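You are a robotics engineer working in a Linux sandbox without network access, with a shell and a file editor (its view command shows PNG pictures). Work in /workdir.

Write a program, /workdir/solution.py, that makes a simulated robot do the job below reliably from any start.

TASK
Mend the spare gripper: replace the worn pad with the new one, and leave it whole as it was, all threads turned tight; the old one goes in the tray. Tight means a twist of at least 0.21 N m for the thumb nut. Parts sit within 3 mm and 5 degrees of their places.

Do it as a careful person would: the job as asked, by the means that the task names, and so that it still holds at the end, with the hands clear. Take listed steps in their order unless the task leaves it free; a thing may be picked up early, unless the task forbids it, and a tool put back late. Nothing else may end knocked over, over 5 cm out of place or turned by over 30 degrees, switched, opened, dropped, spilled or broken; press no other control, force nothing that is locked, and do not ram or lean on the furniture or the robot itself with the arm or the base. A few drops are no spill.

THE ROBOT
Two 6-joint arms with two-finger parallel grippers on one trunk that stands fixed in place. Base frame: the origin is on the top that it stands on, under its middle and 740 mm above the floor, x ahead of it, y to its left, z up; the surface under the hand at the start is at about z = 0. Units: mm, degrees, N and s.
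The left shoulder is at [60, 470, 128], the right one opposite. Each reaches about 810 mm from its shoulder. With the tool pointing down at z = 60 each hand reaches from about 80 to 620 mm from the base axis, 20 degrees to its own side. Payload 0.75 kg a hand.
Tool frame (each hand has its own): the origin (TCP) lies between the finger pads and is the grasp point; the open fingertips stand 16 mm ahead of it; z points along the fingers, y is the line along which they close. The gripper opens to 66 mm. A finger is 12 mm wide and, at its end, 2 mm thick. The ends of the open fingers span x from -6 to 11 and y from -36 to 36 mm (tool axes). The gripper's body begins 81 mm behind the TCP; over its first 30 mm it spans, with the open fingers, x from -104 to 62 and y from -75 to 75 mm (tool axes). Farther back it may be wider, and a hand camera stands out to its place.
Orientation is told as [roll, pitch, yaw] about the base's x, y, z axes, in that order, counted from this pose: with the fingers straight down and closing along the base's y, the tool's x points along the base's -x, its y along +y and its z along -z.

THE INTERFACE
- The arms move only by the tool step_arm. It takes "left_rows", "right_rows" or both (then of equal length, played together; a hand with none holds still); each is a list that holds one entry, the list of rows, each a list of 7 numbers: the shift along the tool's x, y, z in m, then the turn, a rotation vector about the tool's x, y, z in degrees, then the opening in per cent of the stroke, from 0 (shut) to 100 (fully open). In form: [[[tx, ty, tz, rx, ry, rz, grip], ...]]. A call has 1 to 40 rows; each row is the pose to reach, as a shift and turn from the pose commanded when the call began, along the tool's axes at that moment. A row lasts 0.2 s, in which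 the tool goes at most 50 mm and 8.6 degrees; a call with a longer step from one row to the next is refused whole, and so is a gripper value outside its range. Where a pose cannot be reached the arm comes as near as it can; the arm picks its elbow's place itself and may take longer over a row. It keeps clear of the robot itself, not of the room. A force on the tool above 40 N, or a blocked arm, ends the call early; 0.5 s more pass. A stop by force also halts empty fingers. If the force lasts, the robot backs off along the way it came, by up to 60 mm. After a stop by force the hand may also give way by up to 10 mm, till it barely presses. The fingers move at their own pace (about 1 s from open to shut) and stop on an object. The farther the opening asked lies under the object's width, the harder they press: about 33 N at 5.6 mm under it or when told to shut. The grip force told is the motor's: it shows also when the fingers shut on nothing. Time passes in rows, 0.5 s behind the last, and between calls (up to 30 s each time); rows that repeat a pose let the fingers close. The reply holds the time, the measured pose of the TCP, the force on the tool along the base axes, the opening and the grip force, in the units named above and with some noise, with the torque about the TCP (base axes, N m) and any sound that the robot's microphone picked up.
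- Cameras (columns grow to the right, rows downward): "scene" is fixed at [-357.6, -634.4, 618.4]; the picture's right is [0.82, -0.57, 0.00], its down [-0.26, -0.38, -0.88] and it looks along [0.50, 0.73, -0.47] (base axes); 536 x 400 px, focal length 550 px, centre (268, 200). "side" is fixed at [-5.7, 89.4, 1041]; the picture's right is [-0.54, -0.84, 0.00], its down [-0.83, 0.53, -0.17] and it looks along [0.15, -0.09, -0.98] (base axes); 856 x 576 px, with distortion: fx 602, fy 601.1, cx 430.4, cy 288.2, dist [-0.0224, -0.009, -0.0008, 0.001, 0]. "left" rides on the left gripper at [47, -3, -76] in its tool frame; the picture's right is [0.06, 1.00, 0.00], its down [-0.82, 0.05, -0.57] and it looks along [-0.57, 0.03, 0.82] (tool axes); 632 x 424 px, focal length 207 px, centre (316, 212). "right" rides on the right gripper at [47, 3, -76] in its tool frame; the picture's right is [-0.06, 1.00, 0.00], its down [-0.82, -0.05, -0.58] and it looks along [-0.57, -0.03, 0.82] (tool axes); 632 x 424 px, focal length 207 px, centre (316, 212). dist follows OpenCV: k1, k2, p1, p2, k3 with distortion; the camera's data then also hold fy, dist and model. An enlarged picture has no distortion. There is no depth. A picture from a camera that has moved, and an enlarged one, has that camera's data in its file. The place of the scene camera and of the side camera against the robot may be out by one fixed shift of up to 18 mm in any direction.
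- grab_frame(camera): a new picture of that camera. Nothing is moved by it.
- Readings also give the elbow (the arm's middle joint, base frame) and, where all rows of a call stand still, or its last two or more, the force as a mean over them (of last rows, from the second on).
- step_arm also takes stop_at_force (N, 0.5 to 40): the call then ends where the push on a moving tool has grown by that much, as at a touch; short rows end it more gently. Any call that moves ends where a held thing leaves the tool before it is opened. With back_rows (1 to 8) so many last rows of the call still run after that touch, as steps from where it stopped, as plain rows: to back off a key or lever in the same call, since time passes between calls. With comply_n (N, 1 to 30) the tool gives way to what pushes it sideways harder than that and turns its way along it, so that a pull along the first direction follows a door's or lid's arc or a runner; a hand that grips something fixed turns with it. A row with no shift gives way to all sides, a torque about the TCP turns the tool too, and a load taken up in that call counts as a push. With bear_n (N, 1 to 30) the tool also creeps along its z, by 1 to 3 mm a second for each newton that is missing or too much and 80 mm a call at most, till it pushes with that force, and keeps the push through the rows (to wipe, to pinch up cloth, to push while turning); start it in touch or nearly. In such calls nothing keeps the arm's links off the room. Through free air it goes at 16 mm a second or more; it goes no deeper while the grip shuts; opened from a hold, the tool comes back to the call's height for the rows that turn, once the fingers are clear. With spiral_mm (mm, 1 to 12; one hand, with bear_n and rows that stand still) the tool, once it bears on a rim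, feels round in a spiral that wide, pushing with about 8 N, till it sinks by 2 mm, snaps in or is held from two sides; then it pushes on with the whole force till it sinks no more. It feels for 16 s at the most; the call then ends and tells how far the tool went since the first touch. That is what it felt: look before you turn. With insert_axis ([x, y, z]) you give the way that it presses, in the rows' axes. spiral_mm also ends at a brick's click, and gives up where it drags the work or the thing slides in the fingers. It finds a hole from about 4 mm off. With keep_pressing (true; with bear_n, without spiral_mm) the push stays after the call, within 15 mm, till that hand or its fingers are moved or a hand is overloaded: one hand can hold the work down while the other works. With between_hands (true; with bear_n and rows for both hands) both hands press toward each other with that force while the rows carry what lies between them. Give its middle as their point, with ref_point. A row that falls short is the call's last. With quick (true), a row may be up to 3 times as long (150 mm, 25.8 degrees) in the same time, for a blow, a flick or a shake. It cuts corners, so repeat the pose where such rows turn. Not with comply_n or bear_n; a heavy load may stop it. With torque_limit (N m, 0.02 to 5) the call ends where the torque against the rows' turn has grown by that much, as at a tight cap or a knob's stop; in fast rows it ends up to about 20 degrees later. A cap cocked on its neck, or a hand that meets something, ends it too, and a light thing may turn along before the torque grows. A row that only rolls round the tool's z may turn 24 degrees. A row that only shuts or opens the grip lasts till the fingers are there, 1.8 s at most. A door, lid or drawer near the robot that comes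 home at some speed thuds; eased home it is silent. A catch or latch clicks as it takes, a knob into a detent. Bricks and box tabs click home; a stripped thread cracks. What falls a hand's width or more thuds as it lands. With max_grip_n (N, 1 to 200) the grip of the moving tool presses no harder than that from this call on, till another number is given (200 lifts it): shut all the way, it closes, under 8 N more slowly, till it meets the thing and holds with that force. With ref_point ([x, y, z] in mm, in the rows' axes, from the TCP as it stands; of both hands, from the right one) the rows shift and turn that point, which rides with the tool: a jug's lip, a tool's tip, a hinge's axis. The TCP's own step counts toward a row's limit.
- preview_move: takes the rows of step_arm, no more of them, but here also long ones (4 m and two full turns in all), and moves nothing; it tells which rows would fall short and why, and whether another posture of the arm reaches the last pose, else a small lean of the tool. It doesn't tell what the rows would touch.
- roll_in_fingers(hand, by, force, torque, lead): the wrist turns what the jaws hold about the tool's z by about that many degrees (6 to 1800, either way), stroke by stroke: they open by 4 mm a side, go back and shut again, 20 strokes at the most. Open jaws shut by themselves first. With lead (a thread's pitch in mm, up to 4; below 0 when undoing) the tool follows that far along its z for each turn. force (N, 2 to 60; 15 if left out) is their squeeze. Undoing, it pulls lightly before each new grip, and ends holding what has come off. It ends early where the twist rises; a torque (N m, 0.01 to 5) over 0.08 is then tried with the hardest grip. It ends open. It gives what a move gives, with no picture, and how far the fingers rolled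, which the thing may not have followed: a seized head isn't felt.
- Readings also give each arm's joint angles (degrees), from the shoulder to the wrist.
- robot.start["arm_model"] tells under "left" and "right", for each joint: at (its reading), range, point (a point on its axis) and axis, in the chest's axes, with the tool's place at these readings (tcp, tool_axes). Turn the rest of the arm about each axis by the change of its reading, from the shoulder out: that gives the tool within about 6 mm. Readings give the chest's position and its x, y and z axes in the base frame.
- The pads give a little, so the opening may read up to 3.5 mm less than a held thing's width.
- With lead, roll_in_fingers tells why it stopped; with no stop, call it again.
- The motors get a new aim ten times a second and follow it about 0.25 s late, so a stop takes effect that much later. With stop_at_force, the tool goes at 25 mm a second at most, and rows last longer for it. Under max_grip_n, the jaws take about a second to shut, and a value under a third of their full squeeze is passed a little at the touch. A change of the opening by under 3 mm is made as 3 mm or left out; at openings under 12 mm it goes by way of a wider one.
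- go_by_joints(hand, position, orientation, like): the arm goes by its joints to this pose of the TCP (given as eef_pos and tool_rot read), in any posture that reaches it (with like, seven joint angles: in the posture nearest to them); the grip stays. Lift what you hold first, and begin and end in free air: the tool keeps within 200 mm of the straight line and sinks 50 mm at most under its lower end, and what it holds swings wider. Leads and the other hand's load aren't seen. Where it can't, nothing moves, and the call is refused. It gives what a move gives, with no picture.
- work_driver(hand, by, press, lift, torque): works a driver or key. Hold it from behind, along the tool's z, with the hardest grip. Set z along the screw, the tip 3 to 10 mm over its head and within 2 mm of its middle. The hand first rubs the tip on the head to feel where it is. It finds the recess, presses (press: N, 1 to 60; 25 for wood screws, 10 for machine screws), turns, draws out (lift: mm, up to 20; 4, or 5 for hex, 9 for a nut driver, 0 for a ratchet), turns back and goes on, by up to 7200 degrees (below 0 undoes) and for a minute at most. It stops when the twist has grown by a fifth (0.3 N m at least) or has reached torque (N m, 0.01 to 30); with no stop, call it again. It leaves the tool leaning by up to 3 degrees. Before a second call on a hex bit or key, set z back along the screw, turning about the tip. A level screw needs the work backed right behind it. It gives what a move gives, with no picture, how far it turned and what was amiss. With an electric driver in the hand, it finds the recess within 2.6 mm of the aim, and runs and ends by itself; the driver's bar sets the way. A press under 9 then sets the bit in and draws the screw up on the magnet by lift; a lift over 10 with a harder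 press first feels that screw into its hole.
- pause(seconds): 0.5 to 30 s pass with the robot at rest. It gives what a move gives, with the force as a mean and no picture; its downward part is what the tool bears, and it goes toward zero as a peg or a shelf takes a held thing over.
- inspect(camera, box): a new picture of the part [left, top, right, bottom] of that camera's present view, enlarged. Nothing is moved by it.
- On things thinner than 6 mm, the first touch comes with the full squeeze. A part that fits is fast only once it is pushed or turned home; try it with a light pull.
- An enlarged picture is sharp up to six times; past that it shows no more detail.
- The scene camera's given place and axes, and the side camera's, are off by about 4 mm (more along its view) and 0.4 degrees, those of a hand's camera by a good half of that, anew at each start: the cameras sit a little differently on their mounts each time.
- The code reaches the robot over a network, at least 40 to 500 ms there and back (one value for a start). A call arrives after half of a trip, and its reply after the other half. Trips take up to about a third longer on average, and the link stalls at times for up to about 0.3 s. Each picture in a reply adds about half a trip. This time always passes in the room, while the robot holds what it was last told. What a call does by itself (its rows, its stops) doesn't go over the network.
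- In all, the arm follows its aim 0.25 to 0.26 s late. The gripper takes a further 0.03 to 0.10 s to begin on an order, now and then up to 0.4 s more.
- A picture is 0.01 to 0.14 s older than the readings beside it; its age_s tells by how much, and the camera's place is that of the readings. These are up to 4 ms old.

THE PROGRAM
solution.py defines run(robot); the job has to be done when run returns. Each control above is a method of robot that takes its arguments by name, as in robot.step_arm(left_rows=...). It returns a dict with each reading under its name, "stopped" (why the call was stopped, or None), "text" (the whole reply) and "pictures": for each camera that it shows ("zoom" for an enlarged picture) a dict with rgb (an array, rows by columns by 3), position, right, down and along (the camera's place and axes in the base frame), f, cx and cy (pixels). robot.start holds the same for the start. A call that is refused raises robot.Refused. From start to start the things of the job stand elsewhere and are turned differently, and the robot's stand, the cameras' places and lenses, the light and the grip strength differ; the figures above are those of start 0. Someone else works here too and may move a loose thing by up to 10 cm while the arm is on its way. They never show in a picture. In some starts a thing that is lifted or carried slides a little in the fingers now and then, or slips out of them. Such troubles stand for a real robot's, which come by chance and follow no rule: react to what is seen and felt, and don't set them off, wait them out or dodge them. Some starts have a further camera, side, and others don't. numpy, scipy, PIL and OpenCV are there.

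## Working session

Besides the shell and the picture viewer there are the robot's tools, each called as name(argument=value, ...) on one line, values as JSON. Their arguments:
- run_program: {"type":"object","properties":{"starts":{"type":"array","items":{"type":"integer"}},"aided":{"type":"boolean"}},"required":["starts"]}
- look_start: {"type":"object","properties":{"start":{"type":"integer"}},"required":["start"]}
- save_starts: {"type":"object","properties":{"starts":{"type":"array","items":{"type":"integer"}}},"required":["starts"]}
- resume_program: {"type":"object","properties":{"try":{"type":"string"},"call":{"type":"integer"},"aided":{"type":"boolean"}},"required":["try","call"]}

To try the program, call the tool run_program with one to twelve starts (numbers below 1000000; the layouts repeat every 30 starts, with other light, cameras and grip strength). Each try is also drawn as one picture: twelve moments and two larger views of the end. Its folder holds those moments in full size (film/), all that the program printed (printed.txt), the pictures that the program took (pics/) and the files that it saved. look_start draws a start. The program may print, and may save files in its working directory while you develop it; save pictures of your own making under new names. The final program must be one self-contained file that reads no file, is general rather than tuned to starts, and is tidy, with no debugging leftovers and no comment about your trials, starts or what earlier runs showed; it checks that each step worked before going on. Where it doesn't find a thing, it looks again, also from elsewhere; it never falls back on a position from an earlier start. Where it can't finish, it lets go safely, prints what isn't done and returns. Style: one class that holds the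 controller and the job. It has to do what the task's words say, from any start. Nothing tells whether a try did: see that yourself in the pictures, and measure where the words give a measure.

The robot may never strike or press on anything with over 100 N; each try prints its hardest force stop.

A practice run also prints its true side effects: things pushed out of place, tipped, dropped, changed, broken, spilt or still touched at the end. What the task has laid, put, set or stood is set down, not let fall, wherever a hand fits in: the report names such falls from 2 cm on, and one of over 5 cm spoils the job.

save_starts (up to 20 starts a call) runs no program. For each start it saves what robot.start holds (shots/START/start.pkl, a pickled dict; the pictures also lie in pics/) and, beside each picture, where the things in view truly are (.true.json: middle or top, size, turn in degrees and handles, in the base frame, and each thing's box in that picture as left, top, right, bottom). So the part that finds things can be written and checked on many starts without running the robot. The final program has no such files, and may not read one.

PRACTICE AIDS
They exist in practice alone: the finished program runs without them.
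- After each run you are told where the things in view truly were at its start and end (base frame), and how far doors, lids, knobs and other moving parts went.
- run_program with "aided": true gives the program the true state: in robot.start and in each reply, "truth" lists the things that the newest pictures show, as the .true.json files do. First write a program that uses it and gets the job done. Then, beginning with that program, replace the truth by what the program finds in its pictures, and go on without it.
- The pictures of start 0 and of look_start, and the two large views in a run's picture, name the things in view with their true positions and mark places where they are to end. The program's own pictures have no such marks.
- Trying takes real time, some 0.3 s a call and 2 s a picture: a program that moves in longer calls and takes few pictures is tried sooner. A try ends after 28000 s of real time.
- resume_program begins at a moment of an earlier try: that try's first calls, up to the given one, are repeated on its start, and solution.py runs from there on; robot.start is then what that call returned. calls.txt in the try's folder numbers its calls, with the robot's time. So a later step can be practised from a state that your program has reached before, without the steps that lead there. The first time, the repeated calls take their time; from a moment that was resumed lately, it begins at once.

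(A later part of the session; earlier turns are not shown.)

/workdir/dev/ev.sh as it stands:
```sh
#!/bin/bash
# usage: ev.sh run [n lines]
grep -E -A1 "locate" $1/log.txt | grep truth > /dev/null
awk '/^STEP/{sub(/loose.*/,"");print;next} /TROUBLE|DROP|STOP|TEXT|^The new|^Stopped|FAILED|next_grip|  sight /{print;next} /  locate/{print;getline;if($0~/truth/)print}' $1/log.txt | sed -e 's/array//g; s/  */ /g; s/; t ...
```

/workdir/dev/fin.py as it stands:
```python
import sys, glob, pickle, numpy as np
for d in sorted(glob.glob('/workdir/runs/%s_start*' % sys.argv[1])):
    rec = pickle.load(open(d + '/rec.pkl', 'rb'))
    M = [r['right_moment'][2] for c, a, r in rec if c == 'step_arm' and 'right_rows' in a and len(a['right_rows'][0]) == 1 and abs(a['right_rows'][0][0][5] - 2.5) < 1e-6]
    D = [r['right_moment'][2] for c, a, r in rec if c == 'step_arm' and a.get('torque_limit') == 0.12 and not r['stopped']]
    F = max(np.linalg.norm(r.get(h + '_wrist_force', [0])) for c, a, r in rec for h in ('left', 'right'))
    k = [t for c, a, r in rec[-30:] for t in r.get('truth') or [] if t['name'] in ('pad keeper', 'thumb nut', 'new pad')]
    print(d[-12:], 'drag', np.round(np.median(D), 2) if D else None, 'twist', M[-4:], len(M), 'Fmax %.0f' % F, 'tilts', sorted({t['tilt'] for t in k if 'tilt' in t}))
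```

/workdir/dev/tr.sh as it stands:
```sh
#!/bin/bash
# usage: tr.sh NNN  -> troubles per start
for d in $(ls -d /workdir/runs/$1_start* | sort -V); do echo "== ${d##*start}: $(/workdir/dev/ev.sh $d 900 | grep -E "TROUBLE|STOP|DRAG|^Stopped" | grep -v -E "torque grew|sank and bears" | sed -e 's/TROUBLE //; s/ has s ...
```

```bash
cd /workdir; dev/tr.sh 037 | cut -c1-300; python dev/fin.py 037
```

```text
== 54:  
== 55:  
== 56:  
== 57: 247 nut SLIP; 
== 58:  
== 59: 192 fingers did not close on the keeper; 
== 60:  
== 61:  STOP 146 force [0.7, 1.4, 1.9];146 something is in way of the new pad; STOP 154 force [0.4, 1.4, 1.8];154 something is in way of the new pad; STOP 162 force [0.6, 1.9, 3.2];162 something is in way of the new pad; STOP 170 force [0.5, 0.9, 1.6];170 something is in way of the new pad; STOP 178
== 62:  
== 63:  
== 64:  
== 71: 222 fingers did not close on the nut; 
/037_start54 drag 0.08 twist [0.35, 0.38, 0.39] 3 Fmax 17 tilts [0]
/037_start55 drag 0.06 twist [0.28, 0.33, 0.38, 0.43] 4 Fmax 17 tilts [0]
/037_start56 drag 0.04 twist [0.33, 0.36, 0.4, 0.48] 4 Fmax 16 tilts [0]
/037_start57 drag 0.06 twist [0.32, 0.37, 0.39, 0.42] 12 Fmax 16 tilts [0]
/037_start58 drag 0.06 twist [0.3, 0.33, 0.39, 0.42] 10 Fmax 15 tilts [0]
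/037_start59 drag 0.06 twist [0.28, 0.33, 0.39, 0.43] 4 Fmax 15 tilts [0]
/037_start60 drag 0.05 twist [0.37, 0.48] 2 Fmax 16 tilts [0]
/037_start61 drag None twist [] 0 Fmax 20 tilts [0, 69, 70, 71, 115]
/037_start62 drag 0.05 twist [0.3, 0.3, 0.37, 0.42] 5 Fmax 16 tilts [0]
/037_start63 drag 0.04 twist [0.24, 0.3, 0.37, 0.4] 11 Fmax 14 tilts [0]
/037_start64 drag 0.06 twist [0.22, 0.32, 0.42, 0.48] 10 Fmax 18 tilts [0]
/037_start71 drag 0.06 twist [0.26, 0.33, 0.38, 0.41] 5 Fmax 20 tilts [0]
```

```bash
cd /workdir && cat runs/037_start61/log.txt | tail -120
```

```text
  fit refine 0.50
  fit 56 share 0.51 moved [ 0.75 -0.51  1.1   0.    0.    5.43] at [121.12 -32.91  21.1 ] yaw 5.4 tilt 0.0
  fit refine 0.47
  fit 57 share 0.44 moved [-1.03 -2.11  1.03 -0.    0.   -0.31] at [118.56 -39.38  19.66] yaw -0.3 tilt 0.0
  fit refine 0.38
  fit 58 share 0.49 moved [ 3.13 -0.32 -1.02  0.   -0.    3.24] at [124.46 -31.53  19.98] yaw 3.2 tilt 0.0
  fit refine 0.44
  sight right new pad (array([124.01, -25.07,  51.73]), 'yaw 118.0 tilt 180.0')
     truth new pad [121.0, -28.0, 26.0] -152.0 0 mine-true [ 8.73  5.99 -0.28] yaw 180.0 tilt 180.0
  next_grip new pad right GRIP 3s yaw -90 tilt 150 (array([ 117.1, -277.1,   26.5]), 'tilt 110')
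=== checkpoint s09 126 t 247.7 real 319
STEP [] held {} loose {'nut': [160.0, -220.0, 0.0], 'keeper': [120.0, -166.0, 0.0], 'worn pad': [282.0, -289.0, -0.0], 'tray': [286.0, -289.0, 1.0], 'new pad': [124.0, -25.0, 52.0]} binned True
  next_grip new pad right GRIP 3s yaw -90 tilt 150 (array([ 117.1, -277.1,   26.5]), 'tilt 110')
  fit 59 share 0.99 moved [ 0.39  0.7   0.63  0.04 -0.03  0.01] at [126.15 -23.42  27.36] yaw 0.0 tilt 0.1
  fit refine 0.84
  fit 60 share 0.46 moved [2.43 2.2  1.11 0.02 0.01 2.21] at [118.1  -22.81  21.11] yaw 2.2 tilt 0.0
  fit refine 0.38
  fit 61 share 0.53 moved [-1.6  -1.2  -0.47  0.03  0.01  4.  ] at [125.53 -23.82  24.53] yaw 4.0 tilt 0.0
  fit refine 0.43
  fit 62 share 0.53 moved [ 0.62  0.8  -0.65  0.01  0.   -1.55] at [117.04 -24.66  20.35] yaw -1.5 tilt 0.0
  fit refine 0.44
  fit 63 share 0.51 moved [-2.96  0.77  1.43  0.01  0.   -1.5 ] at [111.84 -25.91  20.05] yaw -1.5 tilt 0.0
  fit refine 0.41
  fit 64 share 0.48 moved [-2.21  0.78  2.74  0.01  0.01 -1.53] at [110.92 -26.14  23.74] yaw -1.5 tilt 0.0
  fit refine 0.38
  fit 65 share 0.34 moved [ 0.15  1.33  0.81  0.    0.01 -1.58] at [109.1  -26.55  19.43] yaw -1.6 tilt 0.0
  fit refine 0.27
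  sight right new pad (array([124.39, -24.38,  52.36]), 'yaw 118.0 tilt 179.9')
     truth new pad [121.0, -28.0, 26.0] -152.0 0 mine-true [9.12 6.7  0.36] yaw 180.0 tilt 179.9
  next_grip new pad right GRIP 3s yaw -90 tilt 150 (array([ 117.1, -277.1,   26.5]), 'tilt 110')
  settle 0 [ 0.01 -0.88 -1.96 -0.07 -0.32  0.02]
  settle 4 [ 0.32  0.41  0.7   0.33 -0.11  0.21]
  fit 66 share 0.93 moved [ 0.2   0.16  0.53  0.59 -0.58  0.17] at [124.26 -23.92  93.77] yaw 117.7 tilt 179.1
  held True new pad [ 0.05  3.21 41.05] tool z in part [0.   0.52 0.86] open 39.1
     truth new pad [121.0, -27.0, 67.0] -153.0 0 mine-true [9.4  6.13 0.87] yaw -179.3 tilt 179.1
  fit 67 share 0.98 moved [-0.15  0.08 -0.31 -0.13 -0.07 -0.04] at [ 115.98 -276.62   94.35] yaw -132.4 tilt 109.7
  held True new pad [ 0.11  2.97 40.79] tool z in part [0.   0.52 0.86] open 39.1
     truth new pad [102.0, -261.0, 80.0] -43.0 70 mine-true [-4.7   3.41 11.7 ] yaw -179.4 tilt 109.7
  STOP 146 stopped in row 5 (right hand): the force on the tool changed by as much as was asked; the commanded pose now lies on the row's line, as far along as the tool got [0.7, 1.4, 1.9]
  lower 1 [ -0.48  -4.14 -12.16  -1.21  -0.19   0.78] F [0.7, 1.4, 1.9] stopped in row 5 (right hand): the force on the tool changed by as much as was asked; the commanded pose now lies on the row's line, as far along as the tool got
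TROUBLE 146 something is in the way of the new pad
=== checkpoint t09 146 t 298.3 real 380
Trying again: something is in the way of the new pad.
=== checkpoint s10 149 t 302.7 real 385
STEP [] held {'right': 'new pad'} loose {'nut': [160.0, -220.0, 0.0], 'keeper': [120.0, -166.0, 0.0], 'worn pad': [282.0, -289.0, -0.0], 'tray': [286.0, -289.0, 1.0]} binned True
  fit 68 share 0.98 moved [-0.03 -0.01 -0.02  0.07  0.11 -0.02] at [ 115.94 -278.13   91.1 ] yaw -134.1 tilt 109.9
  held True new pad [ 0.14  2.96 40.77] tool z in part [0.   0.52 0.86] open 39.1
     truth new pad [102.0, -262.0, 76.0] -44.0 69 mine-true [-5.01  2.61 12.37] yaw 179.9 tilt 109.9
  STOP 154 stopped in row 4 (right hand): the force on the tool changed by as much as was asked; the commanded pose now lies on the row's line, as far along as the tool got [0.4, 1.4, 1.8]
  lower 1 [  1.45  -1.84 -11.91  -0.91  -0.69  -0.35] F [0.4, 1.4, 1.8] stopped in row 4 (right hand): the force on the tool changed by as much as was asked; the commanded pose now lies on the row's line, as far along as the tool got
TROUBLE 154 something is in the way of the new pad
=== checkpoint t10 154 t 310.6 real 397
Trying again: something is in the way of the new pad.
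=== checkpoint s11 157 t 315.1 real 402
STEP [] held {'right': 'new pad'} loose {'nut': [160.0, -220.0, 0.0], 'keeper': [120.0, -166.0, 0.0], 'worn pad': [282.0, -289.0, -0.0], 'tray': [286.0, -289.0, 1.0]} binned True
  fit 69 share 0.99 moved [-0.02  0.01  0.01 -0.04 -0.02  0.01] at [ 116.88 -277.92   90.93] yaw -135.1 tilt 110.1
  held True new pad [ 0.14  2.97 40.76] tool z in part [0.   0.52 0.86] open 39.1
     truth new pad [103.0, -262.0, 77.0] -45.0 69 mine-true [-5.03  2.86 11.1 ] yaw 179.9 tilt 110.1
  STOP 162 stopped in row 4 (right hand): the force on the tool changed by as much as was asked; the commanded pose now lies on the row's line, as far along as the tool got [0.6, 1.9, 3.2]
  lower 1 [  1.27  -1.15 -12.02  -0.35  -0.5   -0.27] F [0.6, 1.9, 3.2] stopped in row 4 (right hand): the force on the tool changed by as much as was asked; the commanded pose now lies on the row's line, as far along as the tool got
TROUBLE 162 something is in the way of the new pad
=== checkpoint t11 162 t 323.0 real 414
Trying again: something is in the way of the new pad.
=== checkpoint s12 165 t 327.5 real 418
STEP [] held {'right': 'new pad'} loose {'nut': [160.0, -220.0, 0.0], 'keeper': [120.0, -166.0, 0.0], 'worn pad': [282.0, -289.0, -0.0], 'tray': [286.0, -289.0, 1.0]} binned True
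  fit 70 share 0.99 moved [-0.01  0.01  0.01  0.02  0.03 -0.01] at [ 117.32 -277.96   91.06] yaw -135.5 tilt 110.2
  held True new pad [ 0.14  2.99 40.76] tool z in part [0.   0.52 0.86] open 39.1
     truth new pad [103.0, -262.0, 77.0] -46.0 69 mine-true [-4.64  2.77 11.2 ] yaw -179.5 tilt 110.2
  STOP 170 stopped in row 4 (right hand): the force on the tool changed by as much as was asked; the commanded pose now lies on the row's line, as far along as the tool got [0.5, 0.9, 1.6]
  lower 1 [  1.86  -2.84 -12.02  -0.99  -0.59  -0.04] F [0.5, 0.9, 1.6] stopped in row 4 (right hand): the force on the tool changed by as much as was asked; the commanded pose now lies on the row's line, as far along as the tool got
TROUBLE 170 something is in the way of the new pad
=== checkpoint t12 170 t 335.4 real 431
Trying again: something is in the way of the new pad.
=== checkpoint s13 173 t 339.9 real 435
STEP [] held {'right': 'new pad'} loose {'nut': [160.0, -220.0, 0.0], 'keeper': [120.0, -166.0, 0.0], 'worn pad': [282.0, -289.0, -0.0], 'tray': [286.0, -289.0, 1.0]} binned True
  fit 71 share 0.97 moved [-0.    0.01  0.02 -0.02  0.01  0.01] at [ 116.98 -277.69   91.87] yaw -135.8 tilt 110.2
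  held True new pad [ 0.14  3.01 40.75] tool z in part [0.   0.52 0.86] open 39.1
     truth new pad [103.0, -262.0, 77.0] -46.0 69 mine-true [-4.83  3.19 12.01] yaw -179.8 tilt 110.2
  STOP 178 stopped in row 4 (right hand): the force on the tool changed by as much as was asked; the commanded pose now lies on the row's line, as far along as the tool got [0.5, 0.9, 1.4]
  lower 1 [  2.07  -2.07 -12.15  -0.76  -0.83  -0.11] F [0.5, 0.9, 1.4] stopped in row 4 (right hand): the force on the tool changed by as much as was asked; the commanded pose now lies on the row's line, as far along as the tool got
TROUBLE 178 something is in the way of the new pad
=== checkpoint t13 178 t 347.9 real 446
Trying again: something is in the way of the new pad.
=== checkpoint s14 181 t 352.4 real 450
STEP [] held {'right': 'new pad'} loose {'nut': [160.0, -220.0, 0.0], 'keeper': [120.0, -166.0, 0.0], 'worn pad': [282.0, -289.0, -0.0], 'tray': [286.0, -289.0, 1.0]} binned True
  fit 72 share 0.96 moved [-0.01  0.01  0.02 -0.    0.   -0.  ] at [ 116.45 -277.63   91.21] yaw -135.3 tilt 110.0
  held True new pad [ 0.14  3.03 40.74] tool z in part [0.   0.52 0.86] open 39.1
     truth new pad [103.0, -262.0, 77.0] -46.0 69 mine-true [-5.44  3.19 11.43] yaw -179.3 tilt 110.0
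  STOP 186 stopped in row 4 (right hand): the force on the tool changed by as much as was asked; the commanded pose now lies on the row's line, as far along as the tool got [0.9, 1.8, 2.6]
  lower 1 [  1.68  -1.48 -12.25  -0.71  -0.45   0.39] F [0.9, 1.8, 2.6] stopped in row 4 (right hand): the force on the tool changed by as much as was asked; the commanded pose now lies on the row's line, as far along as the tool got
TROUBLE 186 something is in the way of the new pad
=== checkpoint t14 186 t 360.3 real 462
Trying again: something is in the way of the new pad.
=== checkpoint s15 189 t 364.8 real 466
STEP [] held {'right': 'new pad'} loose {'nut': [160.0, -220.0, 0.0], 'keeper': [120.0, -166.0, 0.0], 'worn pad': [282.0, -289.0, -0.0], 'tray': [286.0, -289.0, 1.0]} binned True
  fit 73 share 0.98 moved [-0.01  0.01  0.01  0.06  0.04 -0.02] at [ 116.92 -277.54   91.42] yaw -135.5 tilt 110.0
  held True new pad [ 0.14  3.05 40.73] tool z in part [0.   0.52 0.86] open 39.1
     truth new pad [103.0, -262.0, 77.0] -46.0 69 mine-true [-4.94  3.29 11.63] yaw -179.5 tilt 110.0
  STOP 194 stopped in row 4 (right hand): the force on the tool changed by as much as was asked; the commanded pose now lies on the row's line, as far along as the tool got [-0.1, 1.7, 1.8]
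  lower 1 [  0.8   -1.28 -12.35  -0.6   -0.23  -0.34] F [-0.1, 1.7, 1.8] stopped in row 4 (right hand): the force on the tool changed by as much as was asked; the commanded pose now lies on the row's line, as far along as the tool got
TROUBLE 194 something is in the way of the new pad
=== checkpoint t15 194 t 372.6 real 479
Trying again: something is in the way of the new pad.
=== checkpoint s16 197 t 377.1 real 483
STEP [] held {'right': 'new pad'} loose {'nut': [160.0, -220.0, 0.0], 'keeper': [120.0, -166.0, 0.0], 'worn pad': [282.0, -289.0, -0.0], 'tray': [286.0, -289.0, 1.0]} binned True
  fit 74 share 0.98 moved [-0.01  0.01  0.01  0.02  0.01  0.01] at [ 116.94 -277.66   92.14] yaw -135.8 tilt 110.3
  held True new pad [ 0.14  3.06 40.72] tool z in part [0.   0.52 0.86] open 39.1
     truth new pad [103.0, -262.0, 77.0] -46.0 69 mine-true [-4.96  3.11 12.23] yaw -179.8 tilt 110.3
  STOP 202 stopped in row 4 (right hand): the force on the tool changed by as much as was asked; the commanded pose now lies on the row's line, as far along as the tool got [0.3, 1.4, 1.8]
  lower 1 [  1.79  -3.17 -11.86  -1.04  -0.65   0.25] F [0.3, 1.4, 1.8] stopped in row 4 (right hand): the force on the tool changed by as much as was asked; the commanded pose now lies on the row's line, as far along as the tool got
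TROUBLE 202 something is in the way of the new pad
=== checkpoint t16 202 t 385.4 real 501
  fit 75 share 0.97 moved [-0.    0.02  0.12 -0.08  0.09  0.05] at [ 116.57 -277.85   91.77] yaw -135.5 tilt 110.1
  held True new pad [ 0.13  3.17 40.75] tool z in part [0.01 0.52 0.86] open 39.1
     truth new pad [102.0, -262.0, 77.0] -46.0 69 mine-true [-4.33  2.94 11.94] yaw -179.5 tilt 110.1
  STOP 210 stopped in row 4 (right hand): the force on the tool changed by as much as was asked; the commanded pose now lies on the row's line, as far along as the tool got [0.3, 1.0, 3.0]
  lower 1 [  1.38  -1.73 -12.27  -0.79  -0.36  -0.38] F [0.3, 1.0, 3.0] stopped in row 4 (right hand): the force on the tool changed by as much as was asked; the commanded pose now lies on the row's line, as far along as the tool got
  STOP 211 stopped in row 3 (right hand): the force on the tool changed by as much as was asked; the commanded pose now lies on the row's line, as far along as the tool got [0.0, 0.9, 3.1]
  lower 1 [  0.29  -0.91 -12.22  -0.62  -0.5    0.17] F [0.0, 0.9, 3.1] stopped in row 3 (right hand): the force on the tool changed by as much as was asked; the commanded pose now lies on the row's line, as far along as the tool got
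Stopped, because something is in the way of the new pad. Not done: the new pad is not on the jaw; the keeper is not on the jaw; the nut is not on the jaw; the nut has not been tightened.
```

```bash
cd /workdir && cat src/c_arm.py
```

```text
# ---------------------------------------------------------------- the controller and the job

HANDS = ("left", "right")
JOINTS = [0, 1, 3, 4, 5, 6]
FRICTION = np.array([0.3, 0.5, 0.45, 0.1, 0.12, 0.35])    # about how far each joint stops short of its aim
ZERO_SPREAD = np.array([1.0, 1.5, 1.5, 2.5, 2.5, 2.5])    # about how far each joint's reading is off
ROW_LIMITS = (48, 8.3)                                    # the longest shift and turn in one row
SWEEP = 300                                               # the wrist's turn in one stroke
TWIST = 0.3                                               # N m beyond the wrist's friction; 0.21 count as tight
STANDOFF = 48                                             # from how far the hand looks before it grips
OUTLOOKS = {hand: [downward((x, side * y, z), side * yaw) for x, y, z, yaw in (
    (220, 340, 330, 0), (300, 180, 340, 0), (150, 190, 350, 0), (230, 130, 320, 0), (60, 260, 350, 0),
    (220, 130, 300, -90), (330, 330, 340, -90))] for hand, side in zip(HANDS, (1, -1))}


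class Trouble(Exception):
    """A step did not work."""


class Mender:
    def __init__(self, robot):
        self.robot, self.now = robot, dict(robot.start)
        self.chest = pose(self.now["chest position"], Rotation.from_matrix(self.now["chest axes"]).as_matrix().T)
        self.model = self.now["arm_model"]
        self.zero = {hand: np.zeros(6) for hand in HANDS}
        self.lead = {hand: np.array([-FRICTION, FRICTION]) for hand in HANDS}
        self.aim = {hand: self.angles(hand) for hand in HANDS}
        self.opening = {hand: STROKE for hand in HANDS}
        self.lens = self.now["pictures"]
        self.mount = {hand: inv(self.reading(hand)) @ camera_pose(self.lens[hand]) for hand in HANDS}
        self.gauged, self.sightings, self.vain, self.visits = set(), [], [], 0
        self.rig, self.main, self.leaflet, self.free = None, None, [], None
        self.on_rig, self.loose, self.held = ["worn pad", "keeper", "nut"], {}, {}
        self.active, self.sure, self.rise, self.tight = "right", True, 0.0, False

    def call(self, control, **arguments):
        try:
            reply = getattr(self.robot, control)(**arguments)
        except self.robot.Refused as refusal:
            raise Trouble(f"{control} was refused: {refusal}") from refusal
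        self.now.update(reply)
        return reply

    # ------------------------------------------------------------ kinematics

    def forward(self, hand, angles):
        """The tool's pose at joint angles, and its shift and turn for a degree of each joint."""
        model, T, hinges = self.model[hand], self.chest, []
        for j, angle in zip(JOINTS, angles):
            axis, point = np.divide(model["axis"][j], np.linalg.norm(model["axis"][j])), np.array(model["point"][j])
            hinges.append((T[:3, :3] @ axis, apply(T, point)))
            T = T @ twist(np.r_[0, 0, 0, axis * (angle - model["at"][j])], point)
        T = T @ pose(model["tcp"], Rotation.from_matrix(model["tool_axes"]).as_matrix().T)
        axes, points = np.array(hinges).transpose(1, 0, 2)
        return T, np.hstack([np.radians(np.cross(axes, T[:3, 3] - points)), axes]).T

    def solve(self, hand, goal, angles):
        """The joint angles near the given ones that put the tool at a pose, or None."""
        for _ in range(25):
            T, J = self.forward(hand, angles)
            miss = gap(goal, T)
            if np.abs(miss).max() < 2e-3:
                return angles
            step = np.linalg.lstsq(J, miss, rcond=None)[0]
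            angles = angles + step / max(1, np.abs(step).max() / 25)
        return None

    def in_range(self, hand, angles, margin=2.0):
        if angles is None:
            return False
        low, high = np.array(self.model[hand]["range"])[JOINTS].T
        read = angles - self.zero[hand]
        return bool(((read > low + margin) & (read < high - margin)).all())

    def reading(self, hand):
        turn = Rotation.from_euler("xyz", self.now[hand + "_tool_rot"], degrees=True).as_matrix()
        return pose(self.now[hand + "_eef_pos"], turn) @ DOWN

    def angles(self, hand):
        """The joint angles as read, to more digits than the reply gives."""
        rough = np.array(self.now[hand + "_joint angles"])[JOINTS]
        fine = self.solve(hand, self.reading(hand), rough)
        return rough if fine is None else fine

    def tool(self, hand):
        """The true pose of the tool."""
        return self.forward(hand, self.angles(hand) + self.zero[hand])[0]

    def path(self, hand, angles, goal, pace):
        """True joint angles along the straight way to a pose, at most pace mm apart; None if it is out of reach."""
        start = self.forward(hand, angles)[0]
        turn = goal[:3, :3] @ start[:3, :3].T
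        yaw = np.degrees(np.arctan2(turn[1, 0] - turn[0, 1], turn[0, 0] + turn[1, 1]))
        shift, lean = goal[:3, 3] - start[:3, 3], rotvec(level((0, 0, 0), -yaw)[:3, :3] @ turn)
        for yaw in (yaw, yaw - np.copysign(360, yaw)):
            count = int(1.5 * max(np.linalg.norm(shift) / pace, np.linalg.norm([*lean, yaw]) / 7.5)) + 1
            path = [angles]
            for t in eased(count)[1:]:
                T = level(start[:3, 3] + t * shift, t * yaw) @ pose(turn=t * lean) @ pose(turn=start[:3, :3])
                path.append(self.solve(hand, T, path[-1]))
                if not self.in_range(hand, path[-1], 0.5):
                    break
            else:
        return None

    # ------------------------------------------------------------ moving

    def play(self, hand, aims, **options):
        """Send joint aims as rows; returns why the call was stopped, or None."""
        aims = list(aims)
        while aims:
            aim, rows = self.aim[hand], []
            first = last = self.forward(hand, aim)[0]
            while aims and len(rows) < 40 and not (rows and np.linalg.norm(rows[-1][3:]) > 150):
                T = self.forward(hand, aims[0])[0]
                if (np.linalg.norm(gap(T, last).reshape(2, 3), axis=1) > ROW_LIMITS).any():
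                    aims.insert(0, (aim + aims[0]) / 2)
                else:
                    aim, last, step = aims.pop(0), T, inv(first) @ T
                    rows.append([*step[:3, 3] / 1000, *rotvec(step)])
            stopped = self.send(hand, rows, aim, **options)
            if stopped:
                return stopped
        return None

    def send(self, hand, rows, aim, **options):
        """Make one call of rows that ends at a joint aim, and check that what the hand held is still there."""
        rows = [[*map(float, row), 100 * self.opening[hand] / STROKE] for row in rows]
        stopped = self.call("step_arm", **{hand + "_rows": [rows]}, **options)["stopped"]
        self.active, self.aim[hand] = hand, aim
        if not stopped and np.linalg.norm(gap(self.forward(hand, aim)[0], self.reading(hand))[:3]) > 28:
            stopped = "it did not get where it was sent"
        if stopped or "bear_n" in options:
            self.take_up(hand)
        if hand in self.held and not self.holding(hand):
            raise Trouble(f"the {self.held.pop(hand)[0]} has slipped out of the fingers")
        return stopped

    def holding(self, hand):
        name, in_hand = self.held[hand]
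        return self.now[hand + "_opening"] > min(finger_gap(name, inv(in_hand)) - 6, 15)

    def take_up(self, hand):
        """Go on from where the robot's own routine or stop has left the arm."""
        self.aim[hand] = self.angles(hand)
        self.lead[hand] -= self.lead[hand].mean(axis=0)

    def follow(self, hand, path, **options):
        """Run through true joint angles, aiming beyond them by what each joint's friction takes."""
        back, ahead = self.lead[hand]
        ways = np.clip(np.diff(path, axis=0) * (len(path) - 1) / 0.05, -1, 1)
        for k in np.flatnonzero(~ways.any(axis=1)):
            ways[k] = ways[max(k - 1, 0)]
        aims = list(path[1:] - self.zero[hand] + (ahead + back) / 2 + ways * (ahead - back) / 2)
        return self.play(hand, aims + aims[-1:], **options), ways[-1]

    def run_free(self, hand, path):
        """Follow a path through free air, and learn from where the joints come to rest."""
        stopped, way = self.follow(hand, path)
        if stopped:
            raise Trouble(f"the {hand} arm was stopped: {stopped}")
        short = np.clip(path[-1] - self.zero[hand] - self.angles(hand), -0.5, 0.5)
        self.lead[hand] += short * abs(way) * (0.4 + 0.2 * np.array([-way, way]))

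    def way_to(self, hand, goal, pace):
        path = self.path(hand, self.angles(hand) + self.zero[hand], goal, pace)
        if path is None:
            raise Trouble(f"the {hand} hand cannot reach {goal[:3, 3].round()}")
        return path

    def move(self, hand, goal, pace=40.0):
        self.run_free(hand, self.way_to(hand, goal, pace))

    def settle(self, hand, goal, point=TIP, side=0.6, height=1.2, lean=0.9):
        """Bring a point of the tool close to its goal; the wrist, which sticks least, does the fine part."""
        for k in range(8):
            angles = self.angles(hand) + self.zero[hand]
            T, J = self.forward(hand, angles)
            J[:3] += np.radians(np.cross(J[3:].T, T[:3, :3] @ point)).T
            miss = gap(goal @ pose(point), T @ pose(point))
            if np.hypot(*miss[:2]) < side and abs(miss[2]) < height and np.abs(miss[3:]).max() < lean:
                return
            step = np.r_[0, 0, 0, np.linalg.solve(J[[0, 1, 5], 3:], miss[[0, 1, 5]])]
            rest = miss - J @ step
            if k < 6 and (abs(rest[2]) > height or np.abs(rest[3:]).max() > 0.9 * lean):
                step = np.linalg.solve(J, miss)
                step[:3] *= abs(step[:3]) > 0.12
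                step[3:] = np.linalg.solve(J[[0, 1, 5], 3:], (miss - J[:, :3] @ step[:3])[[0, 1, 5]])
            step[3:] *= abs(step[3:]) > (0.18 * side, 0.18 * side, 0.4 * lean)
            # A joint cannot make a very small step, so the wrist first goes a little the other way.
            run_up = np.r_[0, 0, 0, -np.sign(step[3:]) * np.maximum(0.6 - abs(step[3:]), 0)] * (abs(step) < 0.35)
            self.run_free(hand, angles + np.array([0 * step] + [run_up] * 2 * int(run_up.any()) + [step]))

    def bearing(self, hand):
        """The upward force on the tool."""
        return self.now[hand + "_wrist_force"][2]

    def down(self, hand):
        """Straight down, in the tool's axes."""
        return (-self.tool(hand)[2, :3]).tolist()

    def sink(self, hand, floor, force):
        """Let the shoulder alone lower the tool, which keeps it on its line, to a height or until it bears a force."""
        angles = self.angles(hand)
        drop = -1 / self.forward(hand, angles + self.zero[hand])[1][2, 1]
        aim = angles + self.lead[hand].mean(axis=0)
        aim[1] = self.aim[hand][1] + np.clip((aim[1] - self.aim[hand][1]) * np.sign(drop), 0, None) * np.sign(drop)
        for _ in range(int(max(self.tool(hand)[2, 3] - floor, 0) / 1.3) + 6):
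            if self.tool(hand)[2, 3] < floor or self.bearing(hand) > force:
                break
            aim = aim + 1.3 * drop * np.eye(6)[1]
            if self.play(hand, [aim], stop_at_force=15):
                break

    def lower(self, hand, goal, force):
        """Go straight down to just above a pose, and on until the tool bears a force."""
        if not self.follow(hand, self.way_to(hand, raised(goal, 2), 4), stop_at_force=15)[0]:
            self.sink(hand, goal[2, 3] - 10, force)

    def roll(self, hand, by, step=24, **options):
        """Turn the tool about its own axis, clockwise as seen from above."""
        count = max(int(np.ceil(abs(by) / step)), 1)
        aim = self.aim[hand] + np.r_[np.zeros(5), by * self.roll_sign(hand)]
        return self.send(hand, [[0, 0, 0, 0, 0, by * k / count] for k in range(1, count + 1)], aim, **options)

    def roll_sign(self, hand):
        return np.sign(np.dot(self.model[hand]["axis"][6], self.model[hand]["tool_axes"][2]))

    def set_fingers(self, hand, opening, **options):
        self.opening[hand] = opening
        self.play(hand, [self.aim[hand]] * 2, **options)
        return self.now[hand + "_opening"]
```

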